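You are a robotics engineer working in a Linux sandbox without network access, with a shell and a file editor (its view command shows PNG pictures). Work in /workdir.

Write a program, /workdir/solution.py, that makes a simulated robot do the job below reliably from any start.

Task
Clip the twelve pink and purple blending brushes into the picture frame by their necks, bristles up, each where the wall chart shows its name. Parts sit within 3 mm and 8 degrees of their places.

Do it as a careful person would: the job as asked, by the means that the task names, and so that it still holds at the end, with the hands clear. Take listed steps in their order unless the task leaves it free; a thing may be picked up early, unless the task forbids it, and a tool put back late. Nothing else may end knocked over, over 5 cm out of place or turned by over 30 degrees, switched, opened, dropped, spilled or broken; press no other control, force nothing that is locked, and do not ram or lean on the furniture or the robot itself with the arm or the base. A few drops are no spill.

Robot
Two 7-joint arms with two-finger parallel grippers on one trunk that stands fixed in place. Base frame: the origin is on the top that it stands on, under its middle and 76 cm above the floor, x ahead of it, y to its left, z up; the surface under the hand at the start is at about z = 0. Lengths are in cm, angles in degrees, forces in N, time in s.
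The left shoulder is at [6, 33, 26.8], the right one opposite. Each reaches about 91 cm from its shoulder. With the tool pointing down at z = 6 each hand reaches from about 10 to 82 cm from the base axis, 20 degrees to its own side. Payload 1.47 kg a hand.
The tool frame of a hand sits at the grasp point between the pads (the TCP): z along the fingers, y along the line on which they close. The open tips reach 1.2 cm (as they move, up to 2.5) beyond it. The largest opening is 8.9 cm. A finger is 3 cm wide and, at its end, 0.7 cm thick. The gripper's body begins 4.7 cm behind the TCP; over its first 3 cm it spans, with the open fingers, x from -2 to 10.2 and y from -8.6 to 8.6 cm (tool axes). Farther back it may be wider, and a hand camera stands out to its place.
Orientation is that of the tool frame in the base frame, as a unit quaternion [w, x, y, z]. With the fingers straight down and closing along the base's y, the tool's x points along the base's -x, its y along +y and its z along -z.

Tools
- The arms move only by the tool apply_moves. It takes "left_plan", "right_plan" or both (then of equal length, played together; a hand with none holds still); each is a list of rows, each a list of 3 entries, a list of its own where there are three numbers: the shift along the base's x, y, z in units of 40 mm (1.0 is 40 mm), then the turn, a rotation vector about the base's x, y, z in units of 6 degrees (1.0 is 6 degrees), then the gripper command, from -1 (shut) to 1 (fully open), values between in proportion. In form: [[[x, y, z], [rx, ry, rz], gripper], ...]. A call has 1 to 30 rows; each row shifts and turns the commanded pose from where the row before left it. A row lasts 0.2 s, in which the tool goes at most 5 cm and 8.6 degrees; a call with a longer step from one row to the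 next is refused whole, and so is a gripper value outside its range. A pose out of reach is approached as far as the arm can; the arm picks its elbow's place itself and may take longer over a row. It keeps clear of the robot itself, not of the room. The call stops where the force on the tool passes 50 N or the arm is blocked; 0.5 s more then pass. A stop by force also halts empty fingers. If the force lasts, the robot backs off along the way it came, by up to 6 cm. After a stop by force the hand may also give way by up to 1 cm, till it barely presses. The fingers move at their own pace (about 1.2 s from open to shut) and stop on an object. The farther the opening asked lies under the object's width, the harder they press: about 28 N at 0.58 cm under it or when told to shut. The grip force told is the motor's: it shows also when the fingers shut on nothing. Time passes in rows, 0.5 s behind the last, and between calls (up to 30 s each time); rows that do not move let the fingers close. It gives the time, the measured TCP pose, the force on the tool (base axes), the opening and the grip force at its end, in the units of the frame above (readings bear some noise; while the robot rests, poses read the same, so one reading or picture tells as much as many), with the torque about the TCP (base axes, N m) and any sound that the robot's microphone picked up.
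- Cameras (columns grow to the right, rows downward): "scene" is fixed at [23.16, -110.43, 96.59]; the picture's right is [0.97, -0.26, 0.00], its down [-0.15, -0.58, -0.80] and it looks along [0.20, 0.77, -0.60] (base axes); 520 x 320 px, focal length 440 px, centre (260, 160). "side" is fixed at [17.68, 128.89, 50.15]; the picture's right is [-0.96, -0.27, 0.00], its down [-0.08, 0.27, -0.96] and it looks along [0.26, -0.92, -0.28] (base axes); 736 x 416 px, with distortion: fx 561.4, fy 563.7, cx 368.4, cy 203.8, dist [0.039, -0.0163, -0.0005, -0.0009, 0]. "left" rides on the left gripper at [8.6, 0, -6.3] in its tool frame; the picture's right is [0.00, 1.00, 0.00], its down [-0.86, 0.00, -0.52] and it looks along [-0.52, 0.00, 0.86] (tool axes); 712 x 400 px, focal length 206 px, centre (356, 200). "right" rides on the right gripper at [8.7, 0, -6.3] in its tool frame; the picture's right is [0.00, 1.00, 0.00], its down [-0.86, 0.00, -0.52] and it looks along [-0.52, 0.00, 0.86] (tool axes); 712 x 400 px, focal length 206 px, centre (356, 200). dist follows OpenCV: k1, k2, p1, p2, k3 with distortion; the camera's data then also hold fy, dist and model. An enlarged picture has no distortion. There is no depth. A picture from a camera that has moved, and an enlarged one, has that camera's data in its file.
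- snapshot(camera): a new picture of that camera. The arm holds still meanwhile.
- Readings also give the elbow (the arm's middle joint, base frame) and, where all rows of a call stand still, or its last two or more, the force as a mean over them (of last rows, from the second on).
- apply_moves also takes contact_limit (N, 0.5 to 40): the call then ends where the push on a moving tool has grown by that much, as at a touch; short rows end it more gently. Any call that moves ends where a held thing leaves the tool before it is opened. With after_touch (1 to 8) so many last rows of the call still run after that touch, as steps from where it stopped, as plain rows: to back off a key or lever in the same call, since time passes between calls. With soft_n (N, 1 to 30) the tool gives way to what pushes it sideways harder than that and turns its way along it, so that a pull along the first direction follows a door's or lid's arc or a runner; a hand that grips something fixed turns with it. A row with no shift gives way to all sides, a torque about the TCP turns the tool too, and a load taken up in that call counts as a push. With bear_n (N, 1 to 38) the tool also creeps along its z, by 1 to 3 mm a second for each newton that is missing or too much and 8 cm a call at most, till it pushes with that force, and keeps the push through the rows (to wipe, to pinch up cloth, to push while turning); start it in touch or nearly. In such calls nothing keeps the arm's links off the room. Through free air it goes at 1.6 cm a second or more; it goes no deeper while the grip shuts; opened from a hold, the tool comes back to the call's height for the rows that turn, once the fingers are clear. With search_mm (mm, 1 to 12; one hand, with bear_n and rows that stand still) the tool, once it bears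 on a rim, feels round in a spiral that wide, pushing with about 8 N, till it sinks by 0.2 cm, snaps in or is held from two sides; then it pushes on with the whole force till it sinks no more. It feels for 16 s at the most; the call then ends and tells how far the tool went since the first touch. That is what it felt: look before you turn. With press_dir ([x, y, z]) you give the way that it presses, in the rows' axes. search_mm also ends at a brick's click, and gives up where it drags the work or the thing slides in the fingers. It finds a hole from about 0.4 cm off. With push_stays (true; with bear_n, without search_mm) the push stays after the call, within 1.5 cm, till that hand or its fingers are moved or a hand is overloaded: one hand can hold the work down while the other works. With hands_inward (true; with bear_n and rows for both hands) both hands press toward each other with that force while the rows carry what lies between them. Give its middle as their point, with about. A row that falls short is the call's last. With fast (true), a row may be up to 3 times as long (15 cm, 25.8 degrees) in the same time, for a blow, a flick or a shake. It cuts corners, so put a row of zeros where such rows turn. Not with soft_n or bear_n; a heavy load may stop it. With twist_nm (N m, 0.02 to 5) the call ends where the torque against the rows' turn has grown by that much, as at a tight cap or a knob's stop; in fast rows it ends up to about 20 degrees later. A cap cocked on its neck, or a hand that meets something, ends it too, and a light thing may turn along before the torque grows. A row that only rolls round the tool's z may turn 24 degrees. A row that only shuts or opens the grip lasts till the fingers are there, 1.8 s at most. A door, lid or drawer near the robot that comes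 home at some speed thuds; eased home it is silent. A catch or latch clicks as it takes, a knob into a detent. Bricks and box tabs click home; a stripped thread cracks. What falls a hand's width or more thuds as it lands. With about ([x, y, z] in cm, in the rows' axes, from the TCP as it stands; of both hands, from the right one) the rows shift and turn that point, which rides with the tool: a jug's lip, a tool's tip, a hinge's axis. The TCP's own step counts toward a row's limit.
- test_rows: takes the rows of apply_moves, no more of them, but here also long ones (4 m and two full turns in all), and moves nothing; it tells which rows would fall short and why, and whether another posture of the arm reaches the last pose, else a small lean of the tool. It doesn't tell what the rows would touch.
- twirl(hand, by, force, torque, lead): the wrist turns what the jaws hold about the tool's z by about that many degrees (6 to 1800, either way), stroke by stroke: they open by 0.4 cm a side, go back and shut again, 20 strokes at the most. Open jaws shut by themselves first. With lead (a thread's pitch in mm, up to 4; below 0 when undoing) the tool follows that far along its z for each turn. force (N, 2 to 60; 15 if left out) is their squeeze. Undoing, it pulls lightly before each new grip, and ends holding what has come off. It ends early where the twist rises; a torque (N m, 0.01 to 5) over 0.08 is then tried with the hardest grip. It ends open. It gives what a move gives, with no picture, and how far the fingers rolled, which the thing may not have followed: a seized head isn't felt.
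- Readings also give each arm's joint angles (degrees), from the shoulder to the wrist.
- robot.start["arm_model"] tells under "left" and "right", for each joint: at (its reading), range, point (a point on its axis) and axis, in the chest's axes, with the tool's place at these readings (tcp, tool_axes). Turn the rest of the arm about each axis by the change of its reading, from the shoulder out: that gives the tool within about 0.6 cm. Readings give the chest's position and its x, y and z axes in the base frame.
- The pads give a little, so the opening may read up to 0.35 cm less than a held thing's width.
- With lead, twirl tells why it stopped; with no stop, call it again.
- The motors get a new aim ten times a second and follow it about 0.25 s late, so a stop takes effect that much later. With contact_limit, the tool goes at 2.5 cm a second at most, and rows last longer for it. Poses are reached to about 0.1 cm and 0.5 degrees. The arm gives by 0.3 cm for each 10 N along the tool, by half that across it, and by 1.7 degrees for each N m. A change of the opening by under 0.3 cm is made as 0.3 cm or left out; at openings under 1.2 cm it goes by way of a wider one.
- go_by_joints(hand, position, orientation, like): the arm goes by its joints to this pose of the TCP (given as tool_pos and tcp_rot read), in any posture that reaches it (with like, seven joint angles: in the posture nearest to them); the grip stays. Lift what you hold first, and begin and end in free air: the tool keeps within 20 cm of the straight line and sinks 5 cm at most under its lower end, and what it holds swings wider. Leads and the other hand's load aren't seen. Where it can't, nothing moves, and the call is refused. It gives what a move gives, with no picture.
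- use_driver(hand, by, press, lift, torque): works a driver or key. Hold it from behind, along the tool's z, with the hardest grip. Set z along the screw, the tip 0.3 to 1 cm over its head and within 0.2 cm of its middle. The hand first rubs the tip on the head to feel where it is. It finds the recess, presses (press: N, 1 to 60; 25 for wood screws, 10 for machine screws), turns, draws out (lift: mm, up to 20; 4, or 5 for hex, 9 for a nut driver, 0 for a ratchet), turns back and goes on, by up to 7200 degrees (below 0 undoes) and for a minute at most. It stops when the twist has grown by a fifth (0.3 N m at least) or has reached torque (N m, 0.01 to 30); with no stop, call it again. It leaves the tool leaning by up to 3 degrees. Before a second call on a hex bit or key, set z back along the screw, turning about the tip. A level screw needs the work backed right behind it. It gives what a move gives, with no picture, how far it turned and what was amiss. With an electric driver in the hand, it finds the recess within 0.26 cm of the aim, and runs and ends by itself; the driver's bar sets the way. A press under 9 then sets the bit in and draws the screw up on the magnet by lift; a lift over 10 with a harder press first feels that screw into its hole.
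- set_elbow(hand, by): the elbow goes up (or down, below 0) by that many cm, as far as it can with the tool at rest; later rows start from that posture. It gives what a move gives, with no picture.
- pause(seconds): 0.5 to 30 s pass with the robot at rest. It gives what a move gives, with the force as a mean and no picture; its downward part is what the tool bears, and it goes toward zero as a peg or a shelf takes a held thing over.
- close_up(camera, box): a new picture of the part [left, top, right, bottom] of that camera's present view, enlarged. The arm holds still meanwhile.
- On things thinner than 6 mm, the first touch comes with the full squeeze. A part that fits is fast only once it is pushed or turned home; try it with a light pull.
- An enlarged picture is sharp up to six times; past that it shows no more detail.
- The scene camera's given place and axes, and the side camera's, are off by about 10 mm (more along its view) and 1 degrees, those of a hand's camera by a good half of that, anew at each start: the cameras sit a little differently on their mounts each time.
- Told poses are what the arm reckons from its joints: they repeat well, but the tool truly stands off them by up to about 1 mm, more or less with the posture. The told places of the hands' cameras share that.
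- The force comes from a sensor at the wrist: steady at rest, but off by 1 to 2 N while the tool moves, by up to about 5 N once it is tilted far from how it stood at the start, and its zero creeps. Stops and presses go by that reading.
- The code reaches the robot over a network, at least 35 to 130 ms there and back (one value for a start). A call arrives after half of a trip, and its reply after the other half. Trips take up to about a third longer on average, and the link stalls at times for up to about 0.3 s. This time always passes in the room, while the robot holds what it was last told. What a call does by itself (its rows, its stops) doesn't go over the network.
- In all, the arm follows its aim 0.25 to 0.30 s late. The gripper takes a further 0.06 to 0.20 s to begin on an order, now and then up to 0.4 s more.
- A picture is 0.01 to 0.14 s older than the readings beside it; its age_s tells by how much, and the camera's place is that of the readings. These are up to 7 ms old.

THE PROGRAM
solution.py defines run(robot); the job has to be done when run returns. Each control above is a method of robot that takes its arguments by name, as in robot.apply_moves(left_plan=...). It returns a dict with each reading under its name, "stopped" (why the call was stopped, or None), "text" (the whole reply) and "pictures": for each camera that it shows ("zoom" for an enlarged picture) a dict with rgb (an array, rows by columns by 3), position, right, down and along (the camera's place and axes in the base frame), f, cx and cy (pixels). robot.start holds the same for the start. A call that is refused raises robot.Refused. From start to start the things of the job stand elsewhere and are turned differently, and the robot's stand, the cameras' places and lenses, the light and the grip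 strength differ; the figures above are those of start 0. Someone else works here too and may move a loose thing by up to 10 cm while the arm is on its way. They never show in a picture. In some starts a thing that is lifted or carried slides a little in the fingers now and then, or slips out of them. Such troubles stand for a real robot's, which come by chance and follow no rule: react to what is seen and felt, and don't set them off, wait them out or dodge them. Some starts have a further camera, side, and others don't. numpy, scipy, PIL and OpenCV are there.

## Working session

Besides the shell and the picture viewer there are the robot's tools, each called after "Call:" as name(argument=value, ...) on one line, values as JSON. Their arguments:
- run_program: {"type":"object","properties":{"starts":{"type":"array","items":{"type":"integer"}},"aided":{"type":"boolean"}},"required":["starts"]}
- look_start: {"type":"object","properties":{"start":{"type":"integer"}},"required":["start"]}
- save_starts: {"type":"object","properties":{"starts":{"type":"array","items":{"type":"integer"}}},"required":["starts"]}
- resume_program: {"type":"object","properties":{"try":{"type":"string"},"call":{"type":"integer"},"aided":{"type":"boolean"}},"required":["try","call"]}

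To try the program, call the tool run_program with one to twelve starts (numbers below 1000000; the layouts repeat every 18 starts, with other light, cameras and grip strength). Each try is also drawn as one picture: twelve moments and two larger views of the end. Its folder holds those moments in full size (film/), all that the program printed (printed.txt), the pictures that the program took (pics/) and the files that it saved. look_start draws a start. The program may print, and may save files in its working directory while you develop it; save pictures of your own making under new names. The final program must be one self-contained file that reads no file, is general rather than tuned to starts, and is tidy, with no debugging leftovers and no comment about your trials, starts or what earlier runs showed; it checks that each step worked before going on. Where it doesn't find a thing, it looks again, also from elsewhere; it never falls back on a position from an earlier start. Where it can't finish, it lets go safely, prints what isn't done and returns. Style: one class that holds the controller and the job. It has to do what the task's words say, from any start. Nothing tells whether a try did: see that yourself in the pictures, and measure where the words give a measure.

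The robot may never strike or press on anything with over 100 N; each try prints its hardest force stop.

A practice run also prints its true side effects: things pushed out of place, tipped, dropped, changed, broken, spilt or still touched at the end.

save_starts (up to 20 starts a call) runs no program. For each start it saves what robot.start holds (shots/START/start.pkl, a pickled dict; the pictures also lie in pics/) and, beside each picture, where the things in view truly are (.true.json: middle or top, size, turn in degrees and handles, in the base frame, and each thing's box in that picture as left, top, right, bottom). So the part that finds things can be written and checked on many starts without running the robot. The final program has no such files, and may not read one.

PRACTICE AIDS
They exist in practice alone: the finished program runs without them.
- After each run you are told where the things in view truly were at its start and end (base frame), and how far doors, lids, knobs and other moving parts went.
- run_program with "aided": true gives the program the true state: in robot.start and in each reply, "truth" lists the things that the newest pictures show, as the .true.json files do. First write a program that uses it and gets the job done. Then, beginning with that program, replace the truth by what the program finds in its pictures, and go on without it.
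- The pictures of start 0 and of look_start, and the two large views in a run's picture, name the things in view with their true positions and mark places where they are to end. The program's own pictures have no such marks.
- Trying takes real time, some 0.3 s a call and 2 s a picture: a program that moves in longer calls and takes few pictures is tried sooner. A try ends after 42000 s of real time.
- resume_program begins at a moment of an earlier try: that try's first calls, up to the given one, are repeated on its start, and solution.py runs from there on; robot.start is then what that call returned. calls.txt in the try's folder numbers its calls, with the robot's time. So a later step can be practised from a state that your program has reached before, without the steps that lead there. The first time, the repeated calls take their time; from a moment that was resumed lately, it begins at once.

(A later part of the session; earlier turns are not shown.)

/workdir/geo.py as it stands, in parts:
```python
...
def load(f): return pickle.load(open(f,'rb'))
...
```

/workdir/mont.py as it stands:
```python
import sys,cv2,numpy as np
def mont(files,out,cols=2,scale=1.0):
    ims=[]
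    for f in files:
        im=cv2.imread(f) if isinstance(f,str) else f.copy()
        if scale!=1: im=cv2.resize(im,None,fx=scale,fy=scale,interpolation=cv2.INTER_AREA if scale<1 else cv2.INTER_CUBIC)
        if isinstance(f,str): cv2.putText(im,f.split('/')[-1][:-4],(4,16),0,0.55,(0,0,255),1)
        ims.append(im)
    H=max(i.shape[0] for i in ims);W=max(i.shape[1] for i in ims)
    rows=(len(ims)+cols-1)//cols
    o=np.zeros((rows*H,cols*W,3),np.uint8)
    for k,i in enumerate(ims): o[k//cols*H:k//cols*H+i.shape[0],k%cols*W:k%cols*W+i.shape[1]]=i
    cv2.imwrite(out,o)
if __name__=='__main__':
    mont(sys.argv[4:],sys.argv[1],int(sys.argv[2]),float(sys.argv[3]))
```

Call:
run_program(starts=[18,19,29], aided=true)

```text
start 18: the program ran to its end; ended at 47 s after 60 calls; force stops 0; side effects: none; picture: runs/012_start18/film.png
truly, at the start (base frame, cm): blending brush middle [37.4, 35.5, 1.2], turned -1.0 degrees; blending brush middle [37.8, 31.9, 1.2], turned 8.0 degrees; blending brush middle [36.6, 27.6, 1.2], turned -11.0 degrees; blending brush middle [32.5, -17.9, 1.2], turned 9.0 degrees; blending brush middle [33.7, -21.0, 1.2], turned -5.0 degrees; blending brush middle [32.8, -24.4, 1.2], turned -1.0 degrees; blending brush middle [20.8, 33.1, 1.2], turned -66.0 degrees; blending brush middle [19.6, -24.1, 1.2], turned -77.0 degrees; blending brush middle [32.6, -27.3, 1.2], turned 1.0 degrees; blending brush middle [32.9, -30.3, 1.2], turned 5.0 degrees; blending brush middle [37.8, -38.5, 1.2], turned 14.0 degrees; blending brush middle [32.2, -32.9, 1.2], turned 4.0 degrees; sixth lower clip tongue middle [40.4, -5.7, 1.6], turned to -0.0 degrees (shut 0.0, open 28.0); fifth lower clip tongue middle [40.7, -2.1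, 1.6], turned to -0.0 degrees (shut 0.0, open 28.0); sixth upper clip tongue middle [55.7, -6.3, 1.6], turned to -0.0 degrees (shut 0.0, open 28.0); loose clip tongue middle [45.7, -25.5, 0.7], turned to -0.0 degrees (shut 0.0, open 28.0)
truly, at the end (base frame, cm): blending brush middle [37.4, 35.5, 1.2], turned -1.0 degrees; blending brush middle [37.8, 31.9, 1.2], turned 8.0 degrees; blending brush middle [36.6, 27.6, 1.2], turned -11.0 degrees; blending brush middle [32.5, -17.9, 1.2], turned 9.0 degrees; blending brush middle [33.7, -21.0, 1.2], turned -5.0 degrees; blending brush middle [32.8, -24.4, 1.2], turned -1.0 degrees; blending brush middle [20.8, 33.1, 1.2], turned -66.0 degrees; blending brush middle [19.6, -24.1, 1.2], turned -77.0 degrees; blending brush middle [32.6, -27.3, 1.2], turned 1.0 degrees; blending brush middle [32.9, -30.3, 1.2], turned 5.0 degrees; blending brush middle [37.8, -38.5, 1.2], turned 14.0 degrees; blending brush middle [32.2, -32.9, 1.2], turned 4.0 degrees; third upper clip tongue middle [55.8, 5.5, 1.6], turned to -0.0 degrees (shut 0.0, open 28.0); fourth upper clip tongue middle [55.8, 0.8, 1.6], turned to -0.0 degrees (shut 0.0, open 28.0); second upper clip tongue middle [55.7, 9.9, 1.6], turned to -0.0 degrees (shut 0.0, open 28.0); fifth upper clip tongue middle [55.9, -2.6, 1.6], turned to -0.0 degrees (shut 0.0, open 28.0)
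truly, parts that move: sixth lower clip tongue turns from 0 (shut) to 28 (open) degrees: -0 at the start, -0 to -0 on the way, -0 at the end; fifth lower clip tongue turns from 0 (shut) to 28 (open) degrees: -0 at the start, -0 to -0 on the way, -0 at the end; sixth upper clip tongue turns from 0 (shut) to 28 (open) degrees: -0 at the start, -0 to -0 on the way, -0 at the end; loose clip tongue turns from 0 (shut) to 28 (open) degrees: -0 at the start, -0 to -0 on the way, -0 at the end; first lower clip tongue turns from 0 (shut) to 28 (open) degrees: -0 at the start, -0 to -0 on the way, -0 at the end; loose clip tongue turns from 0 (shut) to 28 (open) degrees: -0 at the start, -0 to -0 on the way, -0 at the end; loose clip tongue turns from 0 (shut) to 28 (open) degrees: -0 at the start, -0 to -0 on the way, -0 at the end; loose clip tongue turns from 0 (shut) to 28 (open) degrees: -0 at the start, -0 to -0 on the way, -0 at the end
3 28.1  20.05] ypr [0.34 0.11 0.34] F [-0.3, 0.3, 0.0] op 8.88 q [  65.  -31.  -52.  139.  -27.   64. -149.]
   err [0.03 0.1  0.05] [0.34 0.11 0.34]
2 left t 7.9 p [44.01 25.97 15.93] ypr [ -0.47 -24.96  -0.01] F [0.9, 0.7, 1.1] op 8.88 q [  52.  -31.  -45.  158.  -55.   29. -128.]
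   err [ 0.01 -0.03 -0.07] [-0.01  0.04 -0.47]
left 3 left hand would fall short: row 1 (row 1: joint 2, 7 at its end (1 is at the shoulder); short by 0.3 cm and 5.0 degrees; another posture of the arm reaches the last pose)
3 left t 10.8 p [40.11 27.66 16.1 ] ypr [-66.08  -1.22   0.65] F [0.0, 0.0, 0.3] op 8.88 q [ 116. -116.  -55.  140.  -82.  131. -176.]
   err [ 0.11 -0.34  0.1 ] [-0.88 -1.06  3.92]
left 4 left hand would fall short: row 1 (row 1: joint 2, 7 at its end (1 is at the shoulder); short by 4.7 cm and 74.0 degrees; another posture of the arm reaches the last pose)
4 left t 11.7 p [39.99 27.59 16.12] ypr [-66.5   -1.09   0.85] F [-0.2, 0.1, -0.1] op 8.88 q [ 116. -116.  -55.  140.  -81.  131. -176.]
   err [ 3.99  1.59 -1.88] [-11.77   1.84  73.19]
5 left t 15.0 p [44.04 25.98 12.  ] ypr [-0.15 15.06 -0.25] F [-0.9, -0.7, -0.9] op 8.88 q [ 117.  -96.  -72.  122.  -71.  115. -116.]
   err [ 0.04 -0.02  0.  ] [-0.24  0.06 -0.08]
0 right t 18.0 p [ 40.03 -28.06  22.1 ] ypr [ 0.16 30.85  0.16] F [-0.4, 0.4, -1.5] op 8.88 q [  39.    3.  -34.  115.    4.   94. -176.]
   err [ 0.03 -0.06  0.1 ] [ 0.14 -0.15  0.08]
1 right t 19.6 p [ 41.88 -27.97  19.92] ypr [ 0.11  0.   -0.23] F [0.2, 0.2, 0.1] op 8.88 q [  38.  -21.  -28.  141.  -12.   59. -162.]
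   err [-0.12  0.03 -0.08] [-0.23  0.    0.11]
2 right t 21.2 p [ 43.97 -26.07  15.98] ypr [ -0.27 -25.18   0.18] F [0.6, 0.2, 0.9] op 8.88 q [  26.  -25.  -19.  161.  -33.   20. -143.]
   err [-0.03 -0.07 -0.02] [ 0.16 -0.18 -0.2 ]
3 right t 23.9 p [ 40.03 -27.93  15.95] ypr [-69.8    0.25  -0.04] F [0.7, -0.1, -0.2] op 8.88 q [ 22. -20. -14. 148.  -6.  51. -97.]
   err [ 0.03  0.07 -0.05] [0.23 0.12 0.2 ]
4 right t 26.4 p [ 36.   -26.11  18.05] ypr [-139.94    9.54    0.3 ] F [0.7, -0.4, 0.4] op 8.88 q [ 11. -37.  -0. 160.   6.  49. -33.]
   err [ 0.   -0.11  0.05] [-0.52  0.16  0.01]
5 right t 32.2 p [ 43.92 -26.09  12.01] ypr [-0.02 14.82 -0.12] F [-0.2, -0.1, -0.7] op 8.88 q [  31.    4.  -22.  130.    4.   61. -174.]
   err [-0.08 -0.09  0.01] [-0.11 -0.18  0.01]
None
every row is in reach
chart right t 36.1 p [47.96  1.1  30.08] ypr [ -0.17 -67.32  -0.17] F [1.8, 1.8, 1.4] op 8.88 q [-10. -13.  59. 132. -84.  37. -63.]

start 19: the program ran to its end; ended at 50 s after 60 calls; force stops 0; side effects: none; picture: runs/012_start19/film.png
truly, at the start (base frame, cm): blending brush middle [37.4, 45.5, 1.2], turned -1.0 degrees; blending brush middle [37.8, 41.9, 1.2], turned 8.0 degrees; blending brush middle [37.5, 37.7, 1.2], turned -10.0 degrees; blending brush middle [32.5, -7.9, 1.2], turned 9.0 degrees; blending brush middle [33.7, -11.0, 1.2], turned -5.0 degrees; blending brush middle [32.8, -14.4, 1.2], turned -1.0 degrees; blending brush middle [21.8, 43.6, 1.2], turned -107.0 degrees; blending brush middle [20.3, -15.3, 1.2], turned -86.0 degrees; blending brush middle [32.6, -17.3, 1.2], turned 1.0 degrees; blending brush middle [32.9, -20.3, 1.2], turned 5.0 degrees; blending brush middle [31.5, -28.0, 1.2], turned 8.0 degrees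; blending brush middle [32.2, -22.9, 1.2], turned 4.0 degrees; blending brush middle [37.1, 49.2, 1.2], turned -1.0 degrees; backing paper middle [50.9, 45.9, 0.1], its own corners [[50.2, 47.1, 0.2], [49.4, 45.8, 0.2], [51.5, 44.6, 0.2], [52.3, 45.9, 0.2]], 100% lying open; backing paper middle [50.7, 43.4, 0.1], its own corners [[49.6, 44.3, 0.3], [49.5, 42.7, 0.3], [51.9, 42.5, 0.1], [52.0, 44.0, 0.1]], 100% lying open; backing paper middle [53.2, 44.0, 0.1], its own corners [[52.0, 43.4, 0.1], [53.3, 42.6, 0.1], [54.4, 44.7, 0.4], [53.1, 45.4, 0.4]], 100% lying open
truly, at the end (base frame, cm): blending brush middle [37.4, 45.5, 1.2], turned -1.0 degrees; blending brush middle [37.8, 41.9, 1.2], turned 8.0 degrees; blending brush middle [37.5, 37.7, 1.2], turned -10.0 degrees; blending brush middle [32.5, -7.9, 1.2], turned 9.0 degrees; blending brush middle [33.7, -11.0, 1.2], turned -5.0 degrees; blending brush middle [32.8, -14.4, 1.2], turned -1.0 degrees; blending brush middle [21.8, 43.6, 1.2], turned -107.0 degrees; blending brush middle [20.3, -15.3, 1.2], turned -86.0 degrees; blending brush middle [32.6, -17.3, 1.2], turned 1.0 degrees; blending brush middle [32.9, -20.3, 1.2], turned 5.0 degrees; blending brush middle [31.5, -28.0, 1.2], turned 8.0 degrees; blending brush middle [32.2, -22.9, 1.2], turned 4.0 degrees; third upper clip tongue middle [55.8, 15.5, 1.6], turned to -0.0 degrees (shut 0.0, open 28.0); fourth upper clip tongue middle [55.8, 10.8, 1.6], turned to -0.0 degrees (shut 0.0, open 28.0); second upper clip tongue middle [55.8, 19.9, 1.6], turned to -0.0 degrees (shut 0.0, open 28.0); fifth upper clip tongue middle [55.9, 7.4, 1.6], turned to -0.0 degrees (shut 0.0, open 28.0)
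truly, parts that move: first lower clip tongue turns from 0 (shut) to 28 (open) degrees: -0 at the start, -0 to -0 on the way, -0 at the end; second lower clip tongue turns from 0 (shut) to 28 (open) degrees: -0 at the start, -0 to -0 on the way, -0 at the end; third lower clip tongue turns from 0 (shut) to 28 (open) degrees: -0 at the start, -0 to -0 on the way, -0 at the end; first upper clip tongue turns from 0 (shut) to 28 (open) degrees: -0 at the start, -0 to -0 on the way, -0 at the end; loose clip tongue turns from 0 (shut) to 28 (open) degrees: -0 at the start, -0 to -0 on the way, -0 at the end; loose clip tongue turns from 0 (shut) to 28 (open) degrees: -0 at the start, -0 to -0 on the way, -0 at the end; loose clip tongue turns from 0 (shut) to 28 (open) degrees: -0 at the start, -0 to -0 on the way, -0 at the end; fourth upper clip tongue turns from 0 (shut) to 28 (open) degrees: -0 at the start, -0 to -0 on the way, -0 at the end
-0.05]
1 left t 8.3 p [41.93 27.97 19.98] ypr [0.   0.11 0.34] F [0.0, 0.1, 0.4] op 8.88 q [-56. -36.  57. 139.  32.  67. 161.]
   err [-0.07 -0.03 -0.02] [0.34 0.11 0.  ]
2 left t 11.0 p [44.02 25.9  15.91] ypr [  0.18 -24.96  -0.27] F [0.5, 0.4, 0.0] op 8.88 q [-41. -41.  60. 158.  58.  32. 152.]
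   err [ 0.02 -0.1  -0.09] [-0.25  0.04  0.06]
left 3 left hand would fall short: row 1 (row 1: the arm would meet the robot's body; short by 2.6 cm and 43.0 degrees; another posture of the arm reaches the last pose)
3 left t 12.9 p [42.39 26.77 15.96] ypr [ 30.32 -14.65  -3.99] F [0.4, 0.5, -0.1] op 8.88 q [-61. -66.  68. 150.  65.  65. 175.]
   err [ 2.39 -1.23 -0.04] [  8.88 -12.68 -39.95]
left 4 left hand would fall short: row 1, 2 (row 1: the arm would meet the robot's body; short by 3.4 cm and 56.0 degrees; another posture of the arm reaches the last pose)
4 left t 14.0 p [42.39 26.78 15.97] ypr [ 30.22 -14.62  -4.09] F [0.3, 0.4, -0.1] op 8.88 q [-61. -66.  68. 150.  65.  65. 175.]
   err [ 6.39  0.78 -2.03] [  28.26   -7.25 -107.96]
5 left t 16.9 p [43.99 25.96 12.03] ypr [ 0.03 14.93  0.24] F [0.2, 0.3, 0.1] op 8.88 q [-91. -46.  90. 126.  45.  79. 154.]
   err [-0.01 -0.04  0.03] [ 0.23 -0.07 -0.03]
0 right t 20.1 p [ 40.02 -28.05  22.09] ypr [-0.04 30.85 -0.13] F [0.0, 0.0, -0.4] op 8.88 q [  12.    2.   -6.  115.    3.   94. -175.]
   err [ 0.02 -0.05  0.09] [-0.11 -0.15  0.03]
1 right t 21.9 p [ 42.02 -27.95  20.03] ypr [ 0.11 -0.    0.23] F [0.0, -0.2, 0.3] op 8.88 q [  13.  -19.   -5.  141.   -2.   58. -171.]
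   err [0.02 0.05 0.03] [0.23 0.   0.11]
2 right t 23.7 p [ 43.93 -25.98  15.86] ypr [  0.05 -24.96  -0.25] F [-0.3, -0.3, -0.1] op 8.88 q [   8.  -24.    3.  162.  -12.   18. -158.]
   err [-0.07  0.02 -0.14] [-0.22  0.04 -0.05]
3 right t 26.5 p [ 40.06 -27.99  16.01] ypr [-70.37   0.07   0.09] F [-0.3, 0.0, -0.3] op 8.88 q [  -3.  -20.   11.  148.    5.   51. -105.]
   err [0.06 0.01 0.01] [ 0.09 -0.07 -0.37]
4 right t 29.2 p [ 35.97 -26.01  17.92] ypr [-139.96   10.23    0.07] F [-0.3, -0.1, -0.6] op 8.88 q [-10. -39.  20. 160.  23.  51. -47.]
   err [-0.03 -0.01 -0.08] [ 0.1  -0.22  0.03]
5 right t 34.4 p [ 43.92 -26.01  11.9 ] ypr [ 0.03 15.4   0.24] F [0.0, 0.0, -0.3] op 8.88 q [   4.    4.    5.  129.    2.   62. -172.]
   err [-0.08 -0.01 -0.1 ] [ 0.23  0.4  -0.03]
[46.1 14.   0.9]
every row is in reach
chart left t 39.7 p [47.97 16.99 29.94] ypr [ -0.17 -67.92   0.25] F [0.3, 0.2, -0.1] op 8.88 q [-38. -67.  76. 151. 111.  13. 132.]

start 29: the program ran to its end; ended at 43 s after 60 calls; force stops 0; side effects: none; picture: runs/012_start29/film.png
truly, at the start (base frame, cm): blending brush middle [32.4, 30.5, 1.2], turned -1.0 degrees; blending brush middle [32.8, 26.9, 1.2], turned 8.0 degrees; blending brush middle [31.6, 22.6, 1.2], turned -11.0 degrees; blending brush middle [27.5, -22.9, 1.2], turned 9.0 degrees; blending brush middle [28.7, -26.0, 1.2], turned -5.0 degrees; blending brush middle [27.8, -29.4, 1.2], turned -1.0 degrees; blending brush middle [17.8, 30.8, 1.2], turned -89.0 degrees; blending brush middle [15.1, -35.4, 1.2], turned -94.0 degrees; blending brush middle [27.6, -32.3, 1.2], turned 1.0 degrees; blending brush middle [27.9, -35.3, 1.2], turned 5.0 degrees; blending brush middle [29.3, -42.7, 1.2], turned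 20.0 degrees; blending brush middle [27.2, -37.9, 1.2], turned 4.0 degrees; backing paper middle [45.7, 28.4, 0.1], its own corners [[44.6, 29.3, 0.3], [44.5, 27.7, 0.3], [46.9, 27.5, 0.1], [47.0, 29.0, 0.1]], 100% lying open; first lower clip tongue middle [35.4, 8.4, 1.6], turned to -0.0 degrees (shut 0.0, open 28.0); backing paper middle [49.3, 26.8, 0.1], its own corners [[48.9, 28.1, 0.1], [47.9, 26.9, 0.1], [49.8, 25.4, 0.1], [50.8, 26.6, 0.1]], 100% lying open; sixth lower clip tongue middle [35.4, -10.7, 1.6], turned to -0.0 degrees (shut 0.0, open 28.0)
truly, at the end (base frame, cm): blending brush middle [32.4, 30.5, 1.2], turned -1.0 degrees; blending brush middle [32.8, 26.9, 1.2], turned 8.0 degrees; blending brush middle [31.6, 22.6, 1.2], turned -11.0 degrees; blending brush middle [27.5, -22.9, 1.2], turned 9.0 degrees; blending brush middle [28.7, -26.0, 1.2], turned -5.0 degrees; blending brush middle [27.8, -29.4, 1.2], turned -1.0 degrees; blending brush middle [17.8, 30.8, 1.2], turned -89.0 degrees; blending brush middle [15.1, -35.4, 1.2], turned -94.0 degrees; blending brush middle [27.6, -32.3, 1.2], turned 1.0 degrees; blending brush middle [27.9, -35.3, 1.2], turned 5.0 degrees; blending brush middle [29.3, -42.7, 1.2], turned 20.0 degrees; blending brush middle [27.2, -37.9, 1.2], turned 4.0 degrees; second upper clip tongue middle [50.7, 4.9, 1.6], turned to -0.0 degrees (shut 0.0, open 28.0); third upper clip tongue middle [50.8, 0.5, 1.6], turned to -0.0 degrees (shut 0.0, open 28.0); first upper clip tongue middle [50.8, 9.4, 1.6], turned to -0.0 degrees (shut 0.0, open 28.0); fourth upper clip tongue middle [50.8, -4.2, 1.6], turned to -0.0 degrees (shut 0.0, open 28.0)
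truly, parts that move: first lower clip tongue turns from 0 (shut) to 28 (open) degrees: -0 at the start, -0 to -0 on the way, -0 at the end; sixth lower clip tongue turns from 0 (shut) to 28 (open) degrees: -0 at the start, -0 to -0 on the way, -0 at the end; loose clip tongue turns from 0 (shut) to 28 (open) degrees: -0 at the start, -0 to -0 on the way, -0 at the end; loose clip tongue turns from 0 (shut) to 28 (open) degrees: -0 at the start, -0 to -0 on the way, -0 at the end; loose clip tongue turns from 0 (shut) to 28 (open) degrees: -0 at the start, -0 to -0 on the way, -0 at the end; second upper clip tongue turns from 0 (shut) to 28 (open) degrees: -0 at the start, -0 to -0 on the way, -0 at the end; third upper clip tongue turns from 0 (shut) to 28 (open) degrees: -0 at the start, -0 to -0 on the way, -0 at the end; first upper clip tongue turns from 0 (shut) to 28 (open) degrees: -0 at the start, -0 to -0 on the way, -0 at the end
 [42.09 28.01 19.83] ypr [-0.11  0.11 -0.23] F [0.0, 0.3, -0.1] op 8.88 q [  28.  -20.  -19.  140.   -7.   58. -166.]
   err [ 0.09  0.01 -0.17] [-0.23  0.11 -0.11]
2 left t 6.8 p [44.01 26.02 16.02] ypr [  0.12 -24.96  -0.03] F [0.5, 0.6, 0.6] op 8.88 q [  20.  -24.  -10.  161.  -25.   19. -149.]
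   err [0.01 0.02 0.02] [-0.02  0.04  0.11]
left 3 left hand would fall short: row 1 (row 1: joint 2, 7 at its end (1 is at the shoulder); short by 0.3 cm and 5.0 degrees; another posture of the arm reaches the last pose)
3 left t 9.6 p [40.16 27.78 16.04] ypr [-65.52  -1.32   1.12] F [-0.3, 0.2, -0.2] op 8.88 q [ 115. -116.  -55.  140.  -82.  130. -175.]
   err [ 0.16 -0.22  0.04] [-0.8  -1.54  4.49]
left 4 left hand would fall short: row 1 (row 1: joint 2, 7 at its end (1 is at the shoulder); short by 4.8 cm and 75.0 degrees; another posture of the arm reaches the last pose)
4 left t 10.5 p [40.13 27.71 16.15] ypr [-65.68  -1.32   1.12] F [0.0, 0.2, -0.1] op 8.88 q [ 115. -115.  -55.  140.  -82.  130. -175.]
   err [ 4.13  1.71 -1.85] [-12.11   1.52  73.98]
5 left t 13.8 p [44.05 26.   12.02] ypr [ 0.12 15.06  0.02] F [-0.9, 0.6, -0.5] op 8.88 q [ 117.  -95.  -73.  122.  -71.  115. -116.]
   err [0.05 0.   0.02] [0.01 0.06 0.11]
0 right t 16.9 p [ 40.01 -28.05  22.02] ypr [ 0.16 31.1   0.16] F [0.4, -0.5, -0.4] op 8.88 q [ 107.  -21.  -93.  114.  -11.   95. -158.]
   err [ 0.01 -0.05  0.02] [0.14 0.1  0.08]
1 right t 18.6 p [ 42.02 -27.97  20.05] ypr [-0.23  0.    0.  ] F [0.1, -0.4, 0.1] op 8.88 q [  72.  -36.  -57.  139.  -32.   67. -145.]
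   err [0.02 0.03 0.05] [ 0.    0.   -0.23]
2 right t 20.1 p [ 43.96 -25.99  16.  ] ypr [  0.12 -25.29  -0.03] F [0.0, 0.2, 0.4] op 8.88 q [  58.  -34.  -51.  157.  -61.   34. -124.]
   err [-0.04  0.01  0.  ] [-0.02 -0.29  0.11]
3 right t 22.8 p [ 39.94 -28.03  15.94] ypr [-70.05   0.19  -0.13] F [0.8, -0.4, 0.4] op 8.88 q [ 58. -28. -48. 147. -25.  56. -82.]
   err [-0.06 -0.03 -0.06] [ 0.13  0.19 -0.05]
4 right t 25.4 p [ 35.98 -25.96  17.96] ypr [-140.2    10.05    0.22] F [0.5, -0.5, -0.1] op 8.88 q [ 37. -41. -27. 160. -17.  50. -15.]
   err [-0.02  0.04 -0.04] [-0.14 -0.17 -0.24]
5 right t 30.2 p [ 44.07 -25.91  12.02] ypr [ 0.03 14.93  0.24] F [0.6, -0.2, 0.1] op 8.88 q [ 112.  -21. -100.  128.  -19.   64. -154.]
   err [0.07 0.09 0.02] [ 0.23 -0.07 -0.03]
None
every row is in reach
chart right t 34.3 p [47.95  1.03 30.08] ypr [  0.5  -67.82  -0.34] F [1.2, -0.7, -0.1] op 8.88 q [ 58.  -7.  -5. 132. -92.  48. -61.]
```

```bash
cd /workdir; cat > show.py <<'E'
import sys,pickle,cv2,fnmatch,numpy as np
from mont import mont
run=sys.argv[1]; cols=int(sys.argv[2]); sc=float(sys.argv[3])
P=pickle.load(open(f'runs/{run}/pics.pkl','rb')); ims=[]
for pat in sys.argv[4:]:
    for k in P:
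        if fnmatch.fnmatch(k,pat):
            im=np.ascontiguousarray(P[k]['rgb'][...,::-1]); cv2.putText(im,k,(4,18),0,0.7,(0,0,255),2); ims.append(im)
mont(ims,'tmp/m.png',cols,sc)
E
python3 show.py 012_start29 3 0.8 'cal_*_[0124]' 'sur*0' 'chart*' frame 'row*'
```

```text
(no output)
```

View /workdir/tmp/m.png

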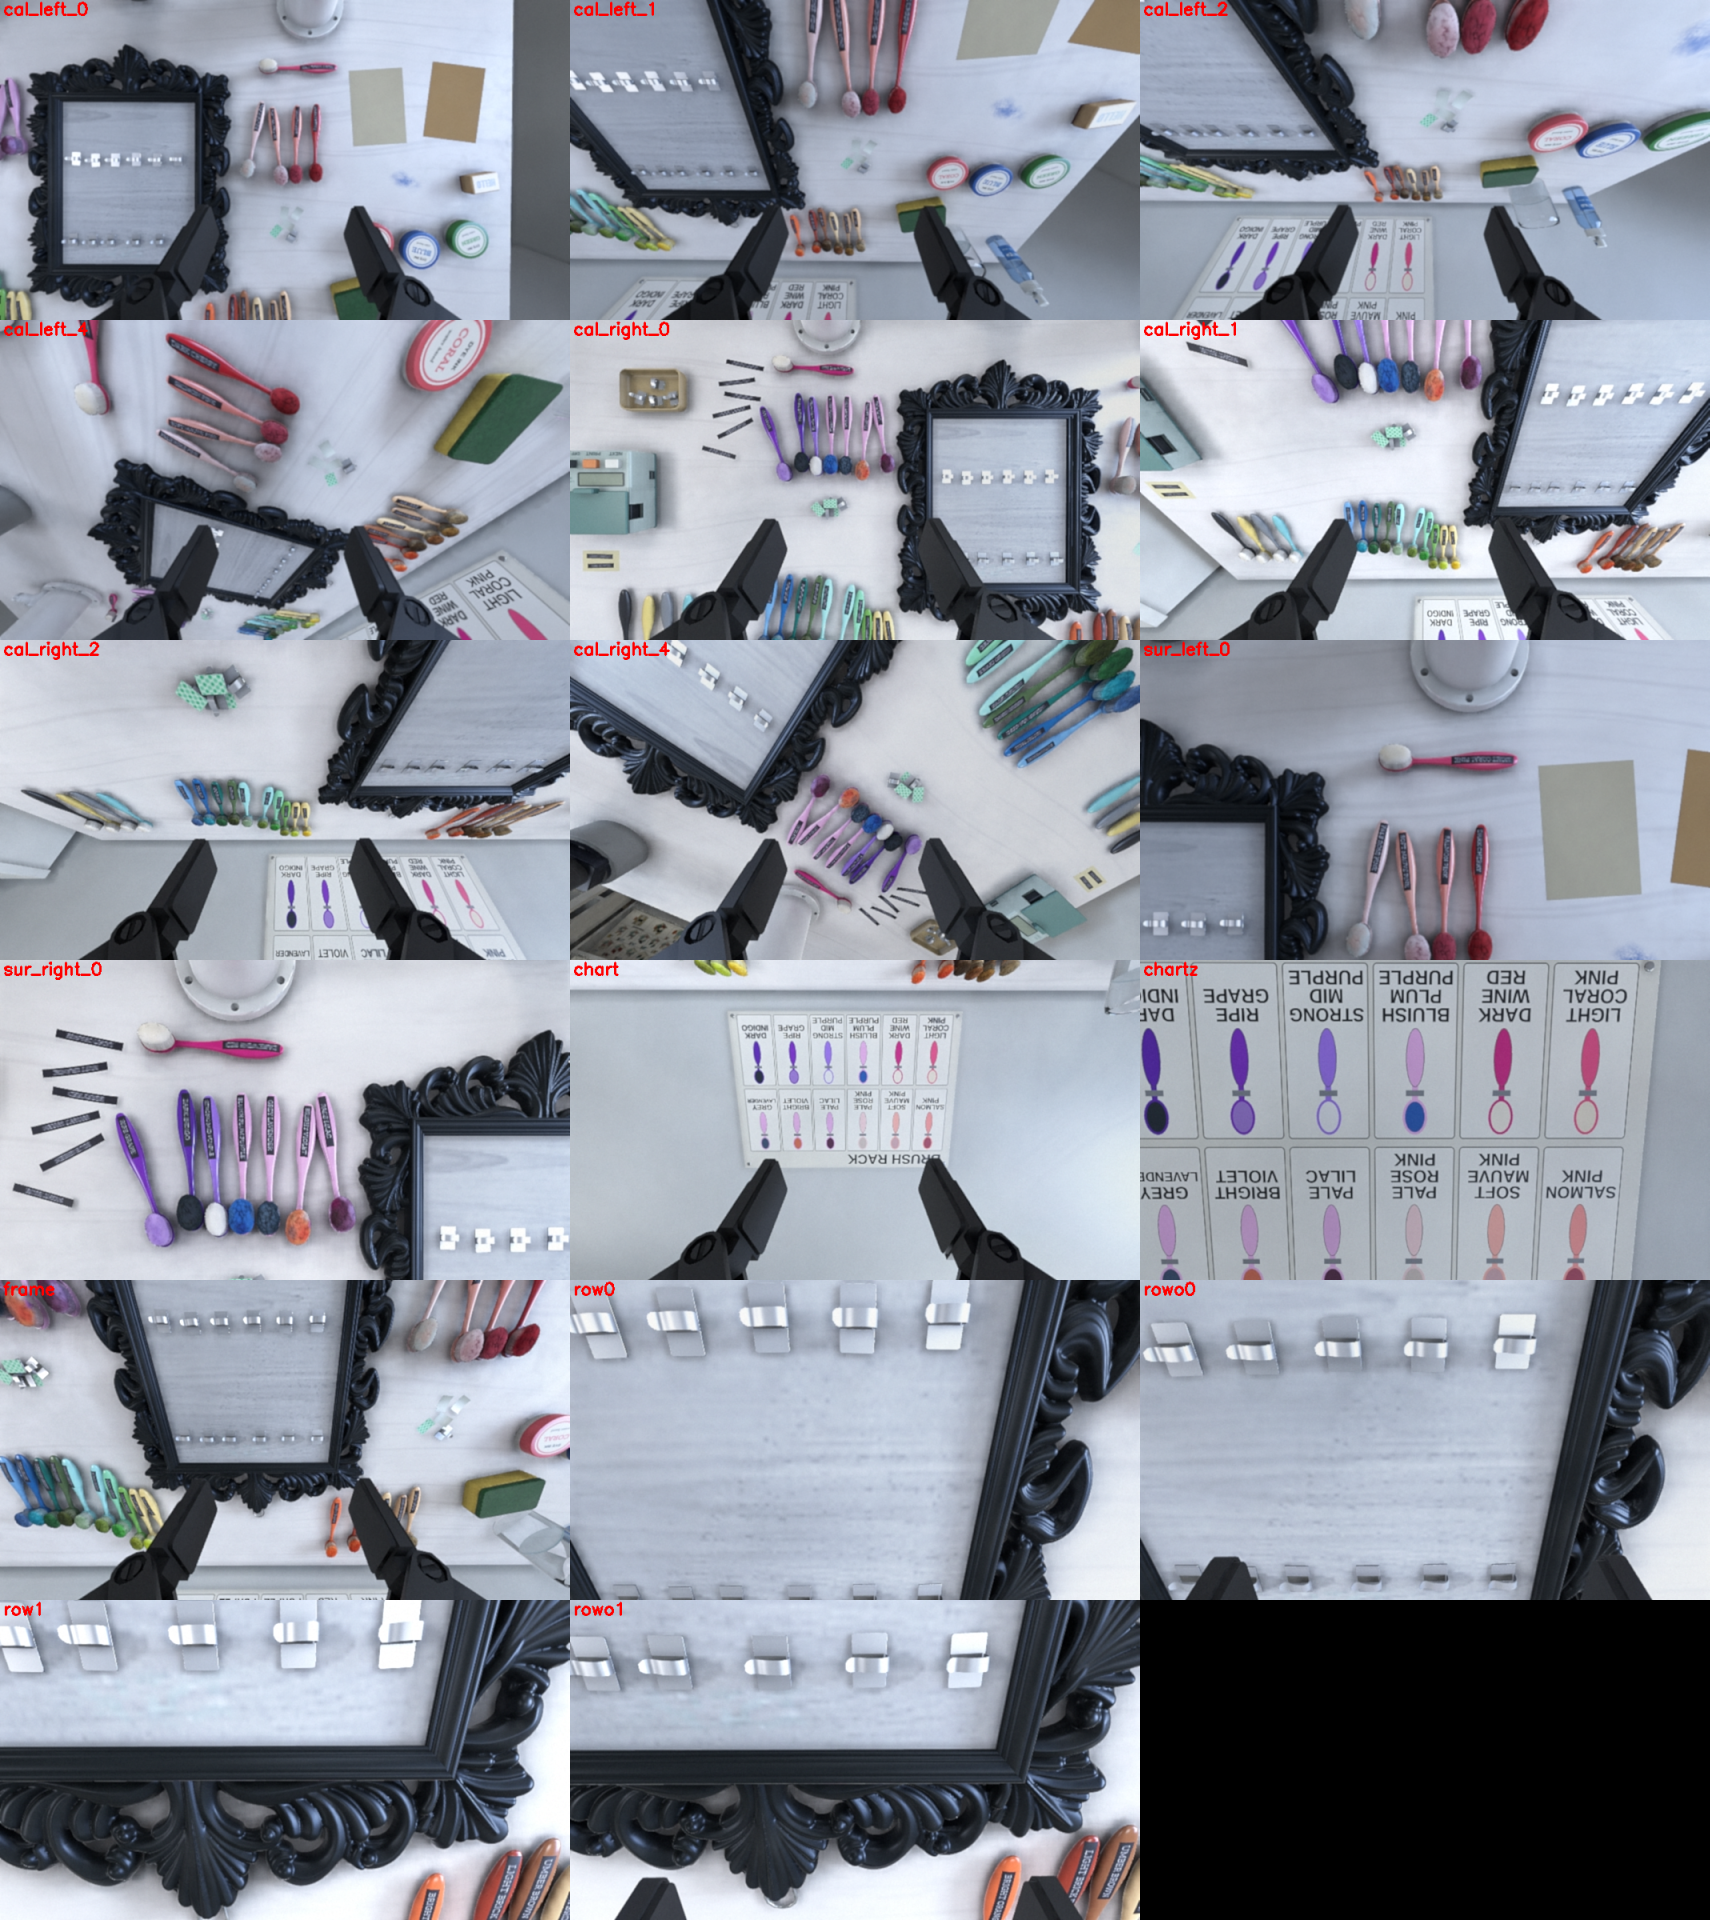

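```bash
cd /workdir; cat > cal1.py <<'E'
import pickle,sys,time,numpy as np,cv2
from types import SimpleNamespace as NS
from scipy.spatial.transform import Rotation as Rot
from scipy.optimize import least_squares
np.set_printoptions(suppress=True,precision=2,linewidth=200)
def view(p,mount=np.zeros(6)):
    A=np.stack([p['right'],p['down'],p['along']],1).astype(float)
    return NS(rgb=p['rgb'],pos=np.array(p['position'])+A@mount[:3],axes=A@Rot.from_rotvec(mount[3:],degrees=True).as_matrix(),f=p['f'],c=np.array([p['cx'],p['cy']]))
def project(v,P):
    d=(np.asarray(P,float)-v.pos)@v.axes
    return v.c+v.f*d[...,:2]/np.maximum(d[...,2:],1e-3)
def feats(v,s=9):
    H=v.pos[2]-1; r=1.5*H
    xs=np.arange(v.pos[0]-r,v.pos[0]+r,1/s); ys=np.arange(v.pos[1]-r,v.pos[1]+r,1/s)
    P=np.stack(np.broadcast_arrays(xs[None,:],ys[:,None],1.),-1)
    m=project(v,P).astype(np.float32)
    g=cv2.cvtColor(v.rgb,cv2.COLOR_RGB2GRAY)
    im=cv2.remap(g,m[...,0],m[...,1],cv2.INTER_CUBIC,borderMode=cv2.BORDER_REPLICATE)
    u,w=m[...,0],m[...,1]
    ok=(u>4)&(u<708)&(w>4)&((w<225)|((w<345)&(abs(u-356)<70)))&(np.linalg.norm(P-v.pos,axis=-1)<1.9*H)
    k,d=cv2.SIFT_create(1500,contrastThreshold=0.02,enable_precise_upscale=True).detectAndCompute(im,ok.astype(np.uint8))
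    pt=np.array([q.pt for q in k]); G=np.c_[xs[0]+pt[:,0]/s,ys[0]+pt[:,1]/s,np.ones(len(pt))]
    ray=(G-v.pos)@v.axes; ray/=np.linalg.norm(ray,axis=1,keepdims=True)
    dark=cv2.blur(im,(15,15))[pt[:,1].astype(int),pt[:,0].astype(int)]
    return G,ray,d,dark
def calib(pics,verbose=False,nodark=False):
    V=[view(p) for p in pics]; F=[feats(v) for v in V]
    I=[];J=[];A=[];B=[]
    for i in range(len(V)):
        for j in range(i):
            if np.linalg.norm(V[i].pos-V[j].pos)<3: continue
            Gi,ri,di,ki=F[i];Gj,rj,dj,kj=F[j]
            D=np.sqrt(np.maximum((di**2).sum(1)[:,None]+(dj**2).sum(1)[None]-2*di@dj.T,0))
            D[np.linalg.norm(Gi[:,None]-Gj[None],axis=-1)>4]=1e3
            b=D.argmin(1); s=np.sort(D,1)
            ok=(s[:,0]<0.75*s[:,1])&(s[:,0]<260)&(D.argmin(0)[b]==np.arange(len(b)))
            if nodark: ok&=ki>70
            n=ok.sum(); I+=[i]*n;J+=[j]*n;A.append(ri[ok]);B.append(rj[b[ok]])
    I=np.array(I);J=np.array(J);A=np.vstack(A);B=np.vstack(B)
    ax=np.array([v.axes for v in V]);ps=np.array([v.pos for v in V])
    def geo(m):
        R=ax@Rot.from_rotvec(m[3:],degrees=True).as_matrix(); p=ps+ax@m[:3]
        a=np.einsum('nij,nj->ni',R[I],A);b=np.einsum('nij,nj->ni',R[J],B); t=p[J]-p[I]
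        e=np.einsum('ni,ni->n',np.cross(a,b),t)/np.sqrt((np.cross(a,t)**2).sum(1)+(np.cross(b,t)**2).sum(1))
        n=np.cross(a,b); l=np.einsum('ni,ni->n',np.cross(t,b),n)/(n**2).sum(1)
        return e*206,p[I]+a*l[:,None]
    m=np.zeros(6)
    for sc in (3,1,0.4):
        r=least_squares(lambda m:np.r_[geo(m)[0],m*0.5],m,loss='cauchy',f_scale=sc); m=r.x
    e,X=geo(m); inl=abs(e)<1
    cov=np.sqrt(np.diag(np.linalg.inv(r.jac.T@r.jac)))*0.4
    hz=np.histogram(X[inl,2],np.arange(-0.6,2.7,0.15))[0]
    if verbose: print(len(e),inl.sum(),'med',np.median(abs(e)).round(2),'m',m,'sd',cov,'\n    z',hz)
    return m
if __name__=='__main__':
  for run in sys.argv[1:]:
    P=pickle.load(open(f'runs/{run}/pics.pkl','rb'))
    for h in('left','right'):
        t=time.time(); print(run,h)
        calib([P[f'cal_{h}_{i}'] for i in range(6)],1)
        calib([P[f'cal_{h}_{i}'] for i in range(6)],1,True)
        print('  sub',calib([P[f'cal_{h}_{i}'] for i in (0,1,3,4)]),calib([P[f'cal_{h}_{i}'] for i in (0,2,3,5)]),time.time()-t)
E
python3 cal1.py 012_start18 012_start19 012_start29
```

```text
012_start18 left
699 566 med 0.27 m [ 0.47 -0.12  0.35  0.13 -0.18  0.68] sd [0.03 0.03 0.03 0.05 0.05 0.04] 
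    z [ 2  9 17 42 38 28 25 26 33 46 59 49 24 22 12 13 15 18 25 22  8  0]
453 357 med 0.26 m [ 0.42 -0.15  0.33  0.11 -0.08  0.68] sd [0.03 0.04 0.03 0.05 0.07 0.05] 
    z [ 3  8 17 26 21 12 17 22 23 40 25 23  8  9  1 12  7 17 29 12  6  0]
  sub [ 0.4  -0.34  0.31 -0.12 -0.09  0.79] [ 0.56 -0.06  0.36  0.18 -0.33  0.53] 2.9107279777526855
012_start18 right
976 804 med 0.3 m [-0.44  0.34  0.37  0.01 -0.2  -0.34] sd [0.02 0.02 0.03 0.04 0.03 0.05] 
    z [ 11  19  12  21  25  41  41  50  65 100  78  58  34  22  22  34  17  34  52  15  12   2]
830 679 med 0.3 m [-0.42  0.34  0.38  0.02 -0.22 -0.39] sd [0.02 0.03 0.03 0.04 0.03 0.05] 
    z [ 7 16 12 18 24 30 33 48 53 89 60 56 23 15 11 20 16 34 50 15 10  4]
  sub [-0.42  0.52  0.4   0.26 -0.16 -0.57] [-0.53  0.3   0.31  0.02 -0.13 -0.1 ] 3.0785973072052
012_start19 left
696 556 med 0.26 m [ 0.07  0.25 -0.17  0.08  0.34  0.46] sd [0.03 0.03 0.03 0.06 0.06 0.04] 
    z [ 1  6  3 10 11 19 26 32 38 69 96 61 38 38 24 14 10 10 17 12  5  2]
463 364 med 0.25 m [ 0.05  0.26 -0.15  0.05  0.36  0.5 ] sd [0.04 0.04 0.04 0.08 0.07 0.05] 
    z [ 2  3  3  6  6 15 14 22 22 51 68 37 10 16 17 14  9  6 15 13  6  1]
  sub [ 0.11  0.28 -0.19  0.17  0.28  0.47] [ 0.08  0.25 -0.15  0.05  0.32  0.44] 2.8495254516601562
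012_start19 right
967 839 med 0.2 m [-0.05  0.2   0.   -0.13 -0.2   0.4 ] sd [0.02 0.02 0.02 0.04 0.03 0.04] 
    z [ 7 11 40 85 76 36 29 29 43 54 87 65 42 36 23 15 11 17 18 48 18 10]
766 655 med 0.2 m [-0.07  0.21 -0.02 -0.11 -0.16  0.41] sd [0.02 0.02 0.02 0.04 0.03 0.05] 
    z [ 9 11 45 86 70 28 22 27 45 49 58 34 11  5 13  6  7 21 19 37 11  5]
  sub [-0.04  0.24 -0.04 -0.08 -0.2   0.25] [-0.12  0.22 -0.08 -0.11 -0.08  0.44] 2.873678684234619
012_start29 left
784 608 med 0.33 m [ 0.14 -0.58 -0.37 -0.15  0.34 -0.48] sd [0.03 0.03 0.03 0.05 0.05 0.04] 
    z [ 6 12 26 75 42 43 35 36 34 40 36 25 22 10 15 17 12 24 29 24  5  3]
653 491 med 0.33 m [ 0.16 -0.59 -0.35 -0.2   0.32 -0.46] sd [0.03 0.03 0.03 0.06 0.06 0.05] 
    z [ 4 10 17 51 54 32 27 28 32 30 25 24  6  8 10 10 13 19 26 22  7  3]
  sub [ 0.24 -0.59 -0.39 -0.27  0.24 -0.55] [ 0.12 -0.59 -0.33 -0.21  0.35 -0.42] 2.595203399658203
012_start29 right
1277 1081 med 0.25 m [ 0.17 -0.07  0.19 -0.48  0.1   0.1 ] sd [0.01 0.02 0.02 0.04 0.03 0.03] 
    z [ 13  15  40  44  56  50  46  68 112 166 117  61  46  39  32  15  20  16  52  23   9   2]
1018 847 med 0.25 m [ 0.17 -0.07  0.21 -0.47  0.11  0.07] sd [0.02 0.02 0.02 0.04 0.03 0.03] 
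    z [ 10   9  26  39  46  40  32  58  93 152  97  45  24  15  14  12  16  16  44  18  10   2]
  sub [ 0.17  0.03  0.18 -0.35  0.12  0.06] [ 0.14 -0.11  0.19 -0.53  0.17  0.1 ] 3.149832010269165
```

```bash
cd /workdir; python3 - <<'E'
import pickle, numpy as np
P=pickle.load(open('runs/012_start19/pics.pkl','rb'))
seen=set()
for k,p in P.items():
    for t in p['truth']:
        if t['name'] not in seen and ('clip' not in t['name'] or len(seen)<4): seen.add(t['name']); print(k,t)
s=pickle.load(open('shots/0/start.pkl','rb'))
print(s['arm_model']['left'])
E
cat runs/012_start19/calls.txt | head -5
```

```text
cal_left_0 {'name': 'blending brush', 'centre': [37.4, 45.5, 1.2], 'size': [14.9, 2.4, 2.4], 'yaw': -1.0, 'tilt': 0, 'foot_top_z': [0.0, 2.4]}
cal_left_0 {'name': 'first lower clip tongue', 'centre': [40.4, 23.4, 1.6], 'moves': 'turns', 'axis': [-1.0, 0.01, 0.0], 'pivot': [40.4, 24.0, 1.1], 'now': -0.0, 'shut_open': [0.0, 28.0]}
cal_left_0 {'name': 'second lower clip tongue', 'centre': [40.5, 19.5, 1.6], 'moves': 'turns', 'axis': [-1.0, 0.03, 0.0], 'pivot': [40.6, 20.1, 1.1], 'now': -0.0, 'shut_open': [0.0, 28.0]}
cal_left_0 {'name': 'third lower clip tongue', 'centre': [40.5, 15.5, 1.6], 'moves': 'turns', 'axis': [-1.0, 0.0, 0.0], 'pivot': [40.5, 16.2, 1.1], 'now': -0.0, 'shut_open': [0.0, 28.0]}
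cal_left_0 {'name': 'ornate picture frame', 'centre': [46.1, 14.0, 0.9], 'size': [38.1, 54.3, 2.0], 'yaw': -90.0, 'tilt': 0, 'foot_top_z': [-0.1, 2.0]}
cal_right_0 {'name': 'backing paper', 'centre': [46.5, -19.7, 1.0], 'size': [1.6, 2.4, 0.0], 'yaw': -49.0, 'tilt': 179, 'foot_top_z': [0.9, 1.0]}
cal_right_4 {'name': 'label strip', 'centre': [31.2, -35.6, 0.1], 'corners': [[33.3, -38.7, 0.1], [29.9, -32.1, 0.1], [29.1, -32.5, 0.1], [32.5, -39.1, 0.1]], 'top_z': 0.1, 'own_corners': [[29.1, -32.5, 0.1], [32.5, -39.1, 0.1], [33.3, -38.7, 0.1], [29.9, -32.1, 0.1]], 'lies_open': 1.0}
{'at': [70.2, -34.95, -43.63, 132.28, -24.08, 75.84, -141.62], 'range': [[-175.0, 175.0], [-116.0, 118.0], [-175.0, 175.0], [-3.0, 181.0], [-175.0, 175.0], [-95.0, 178.0], [-175.0, 175.0]], 'point': [[6.0, 33.0, 0.0], [6.0, 33.0, 0.0], [0.31, 48.79, 24.02], [4.78, 47.09, 26.2], [34.11, 27.85, 24.68], [34.11, 27.85, 24.68], [40.07, 23.13, 14.98]], 'axis': [[0.0, 0.0, -1.0], [0.9409, 0.3387, 0.0], [0.194, -0.539, -0.8197], [0.4894, 0.7773, -0.3953], [-0.7596, 0.6027, 0.2447], [0.6216, 0.7833, 0.0004], [-0.0002, -0.0004, 1.0]], 'slides': [False, False, False, False, False, False, False], 'tcp': [40.07, 23.13, 0.0], 'tool_axes': [[-1.0, 0.001, -0.0002], [0.001, 1.0, 0.0004], [0.0002, 0.0004, -1.0]]}
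1 2.7 s apply_moves
2 4.7 s apply_moves
3 4.8 s test_rows
4 6.3 s apply_moves
5 6.4 s snapshot
```

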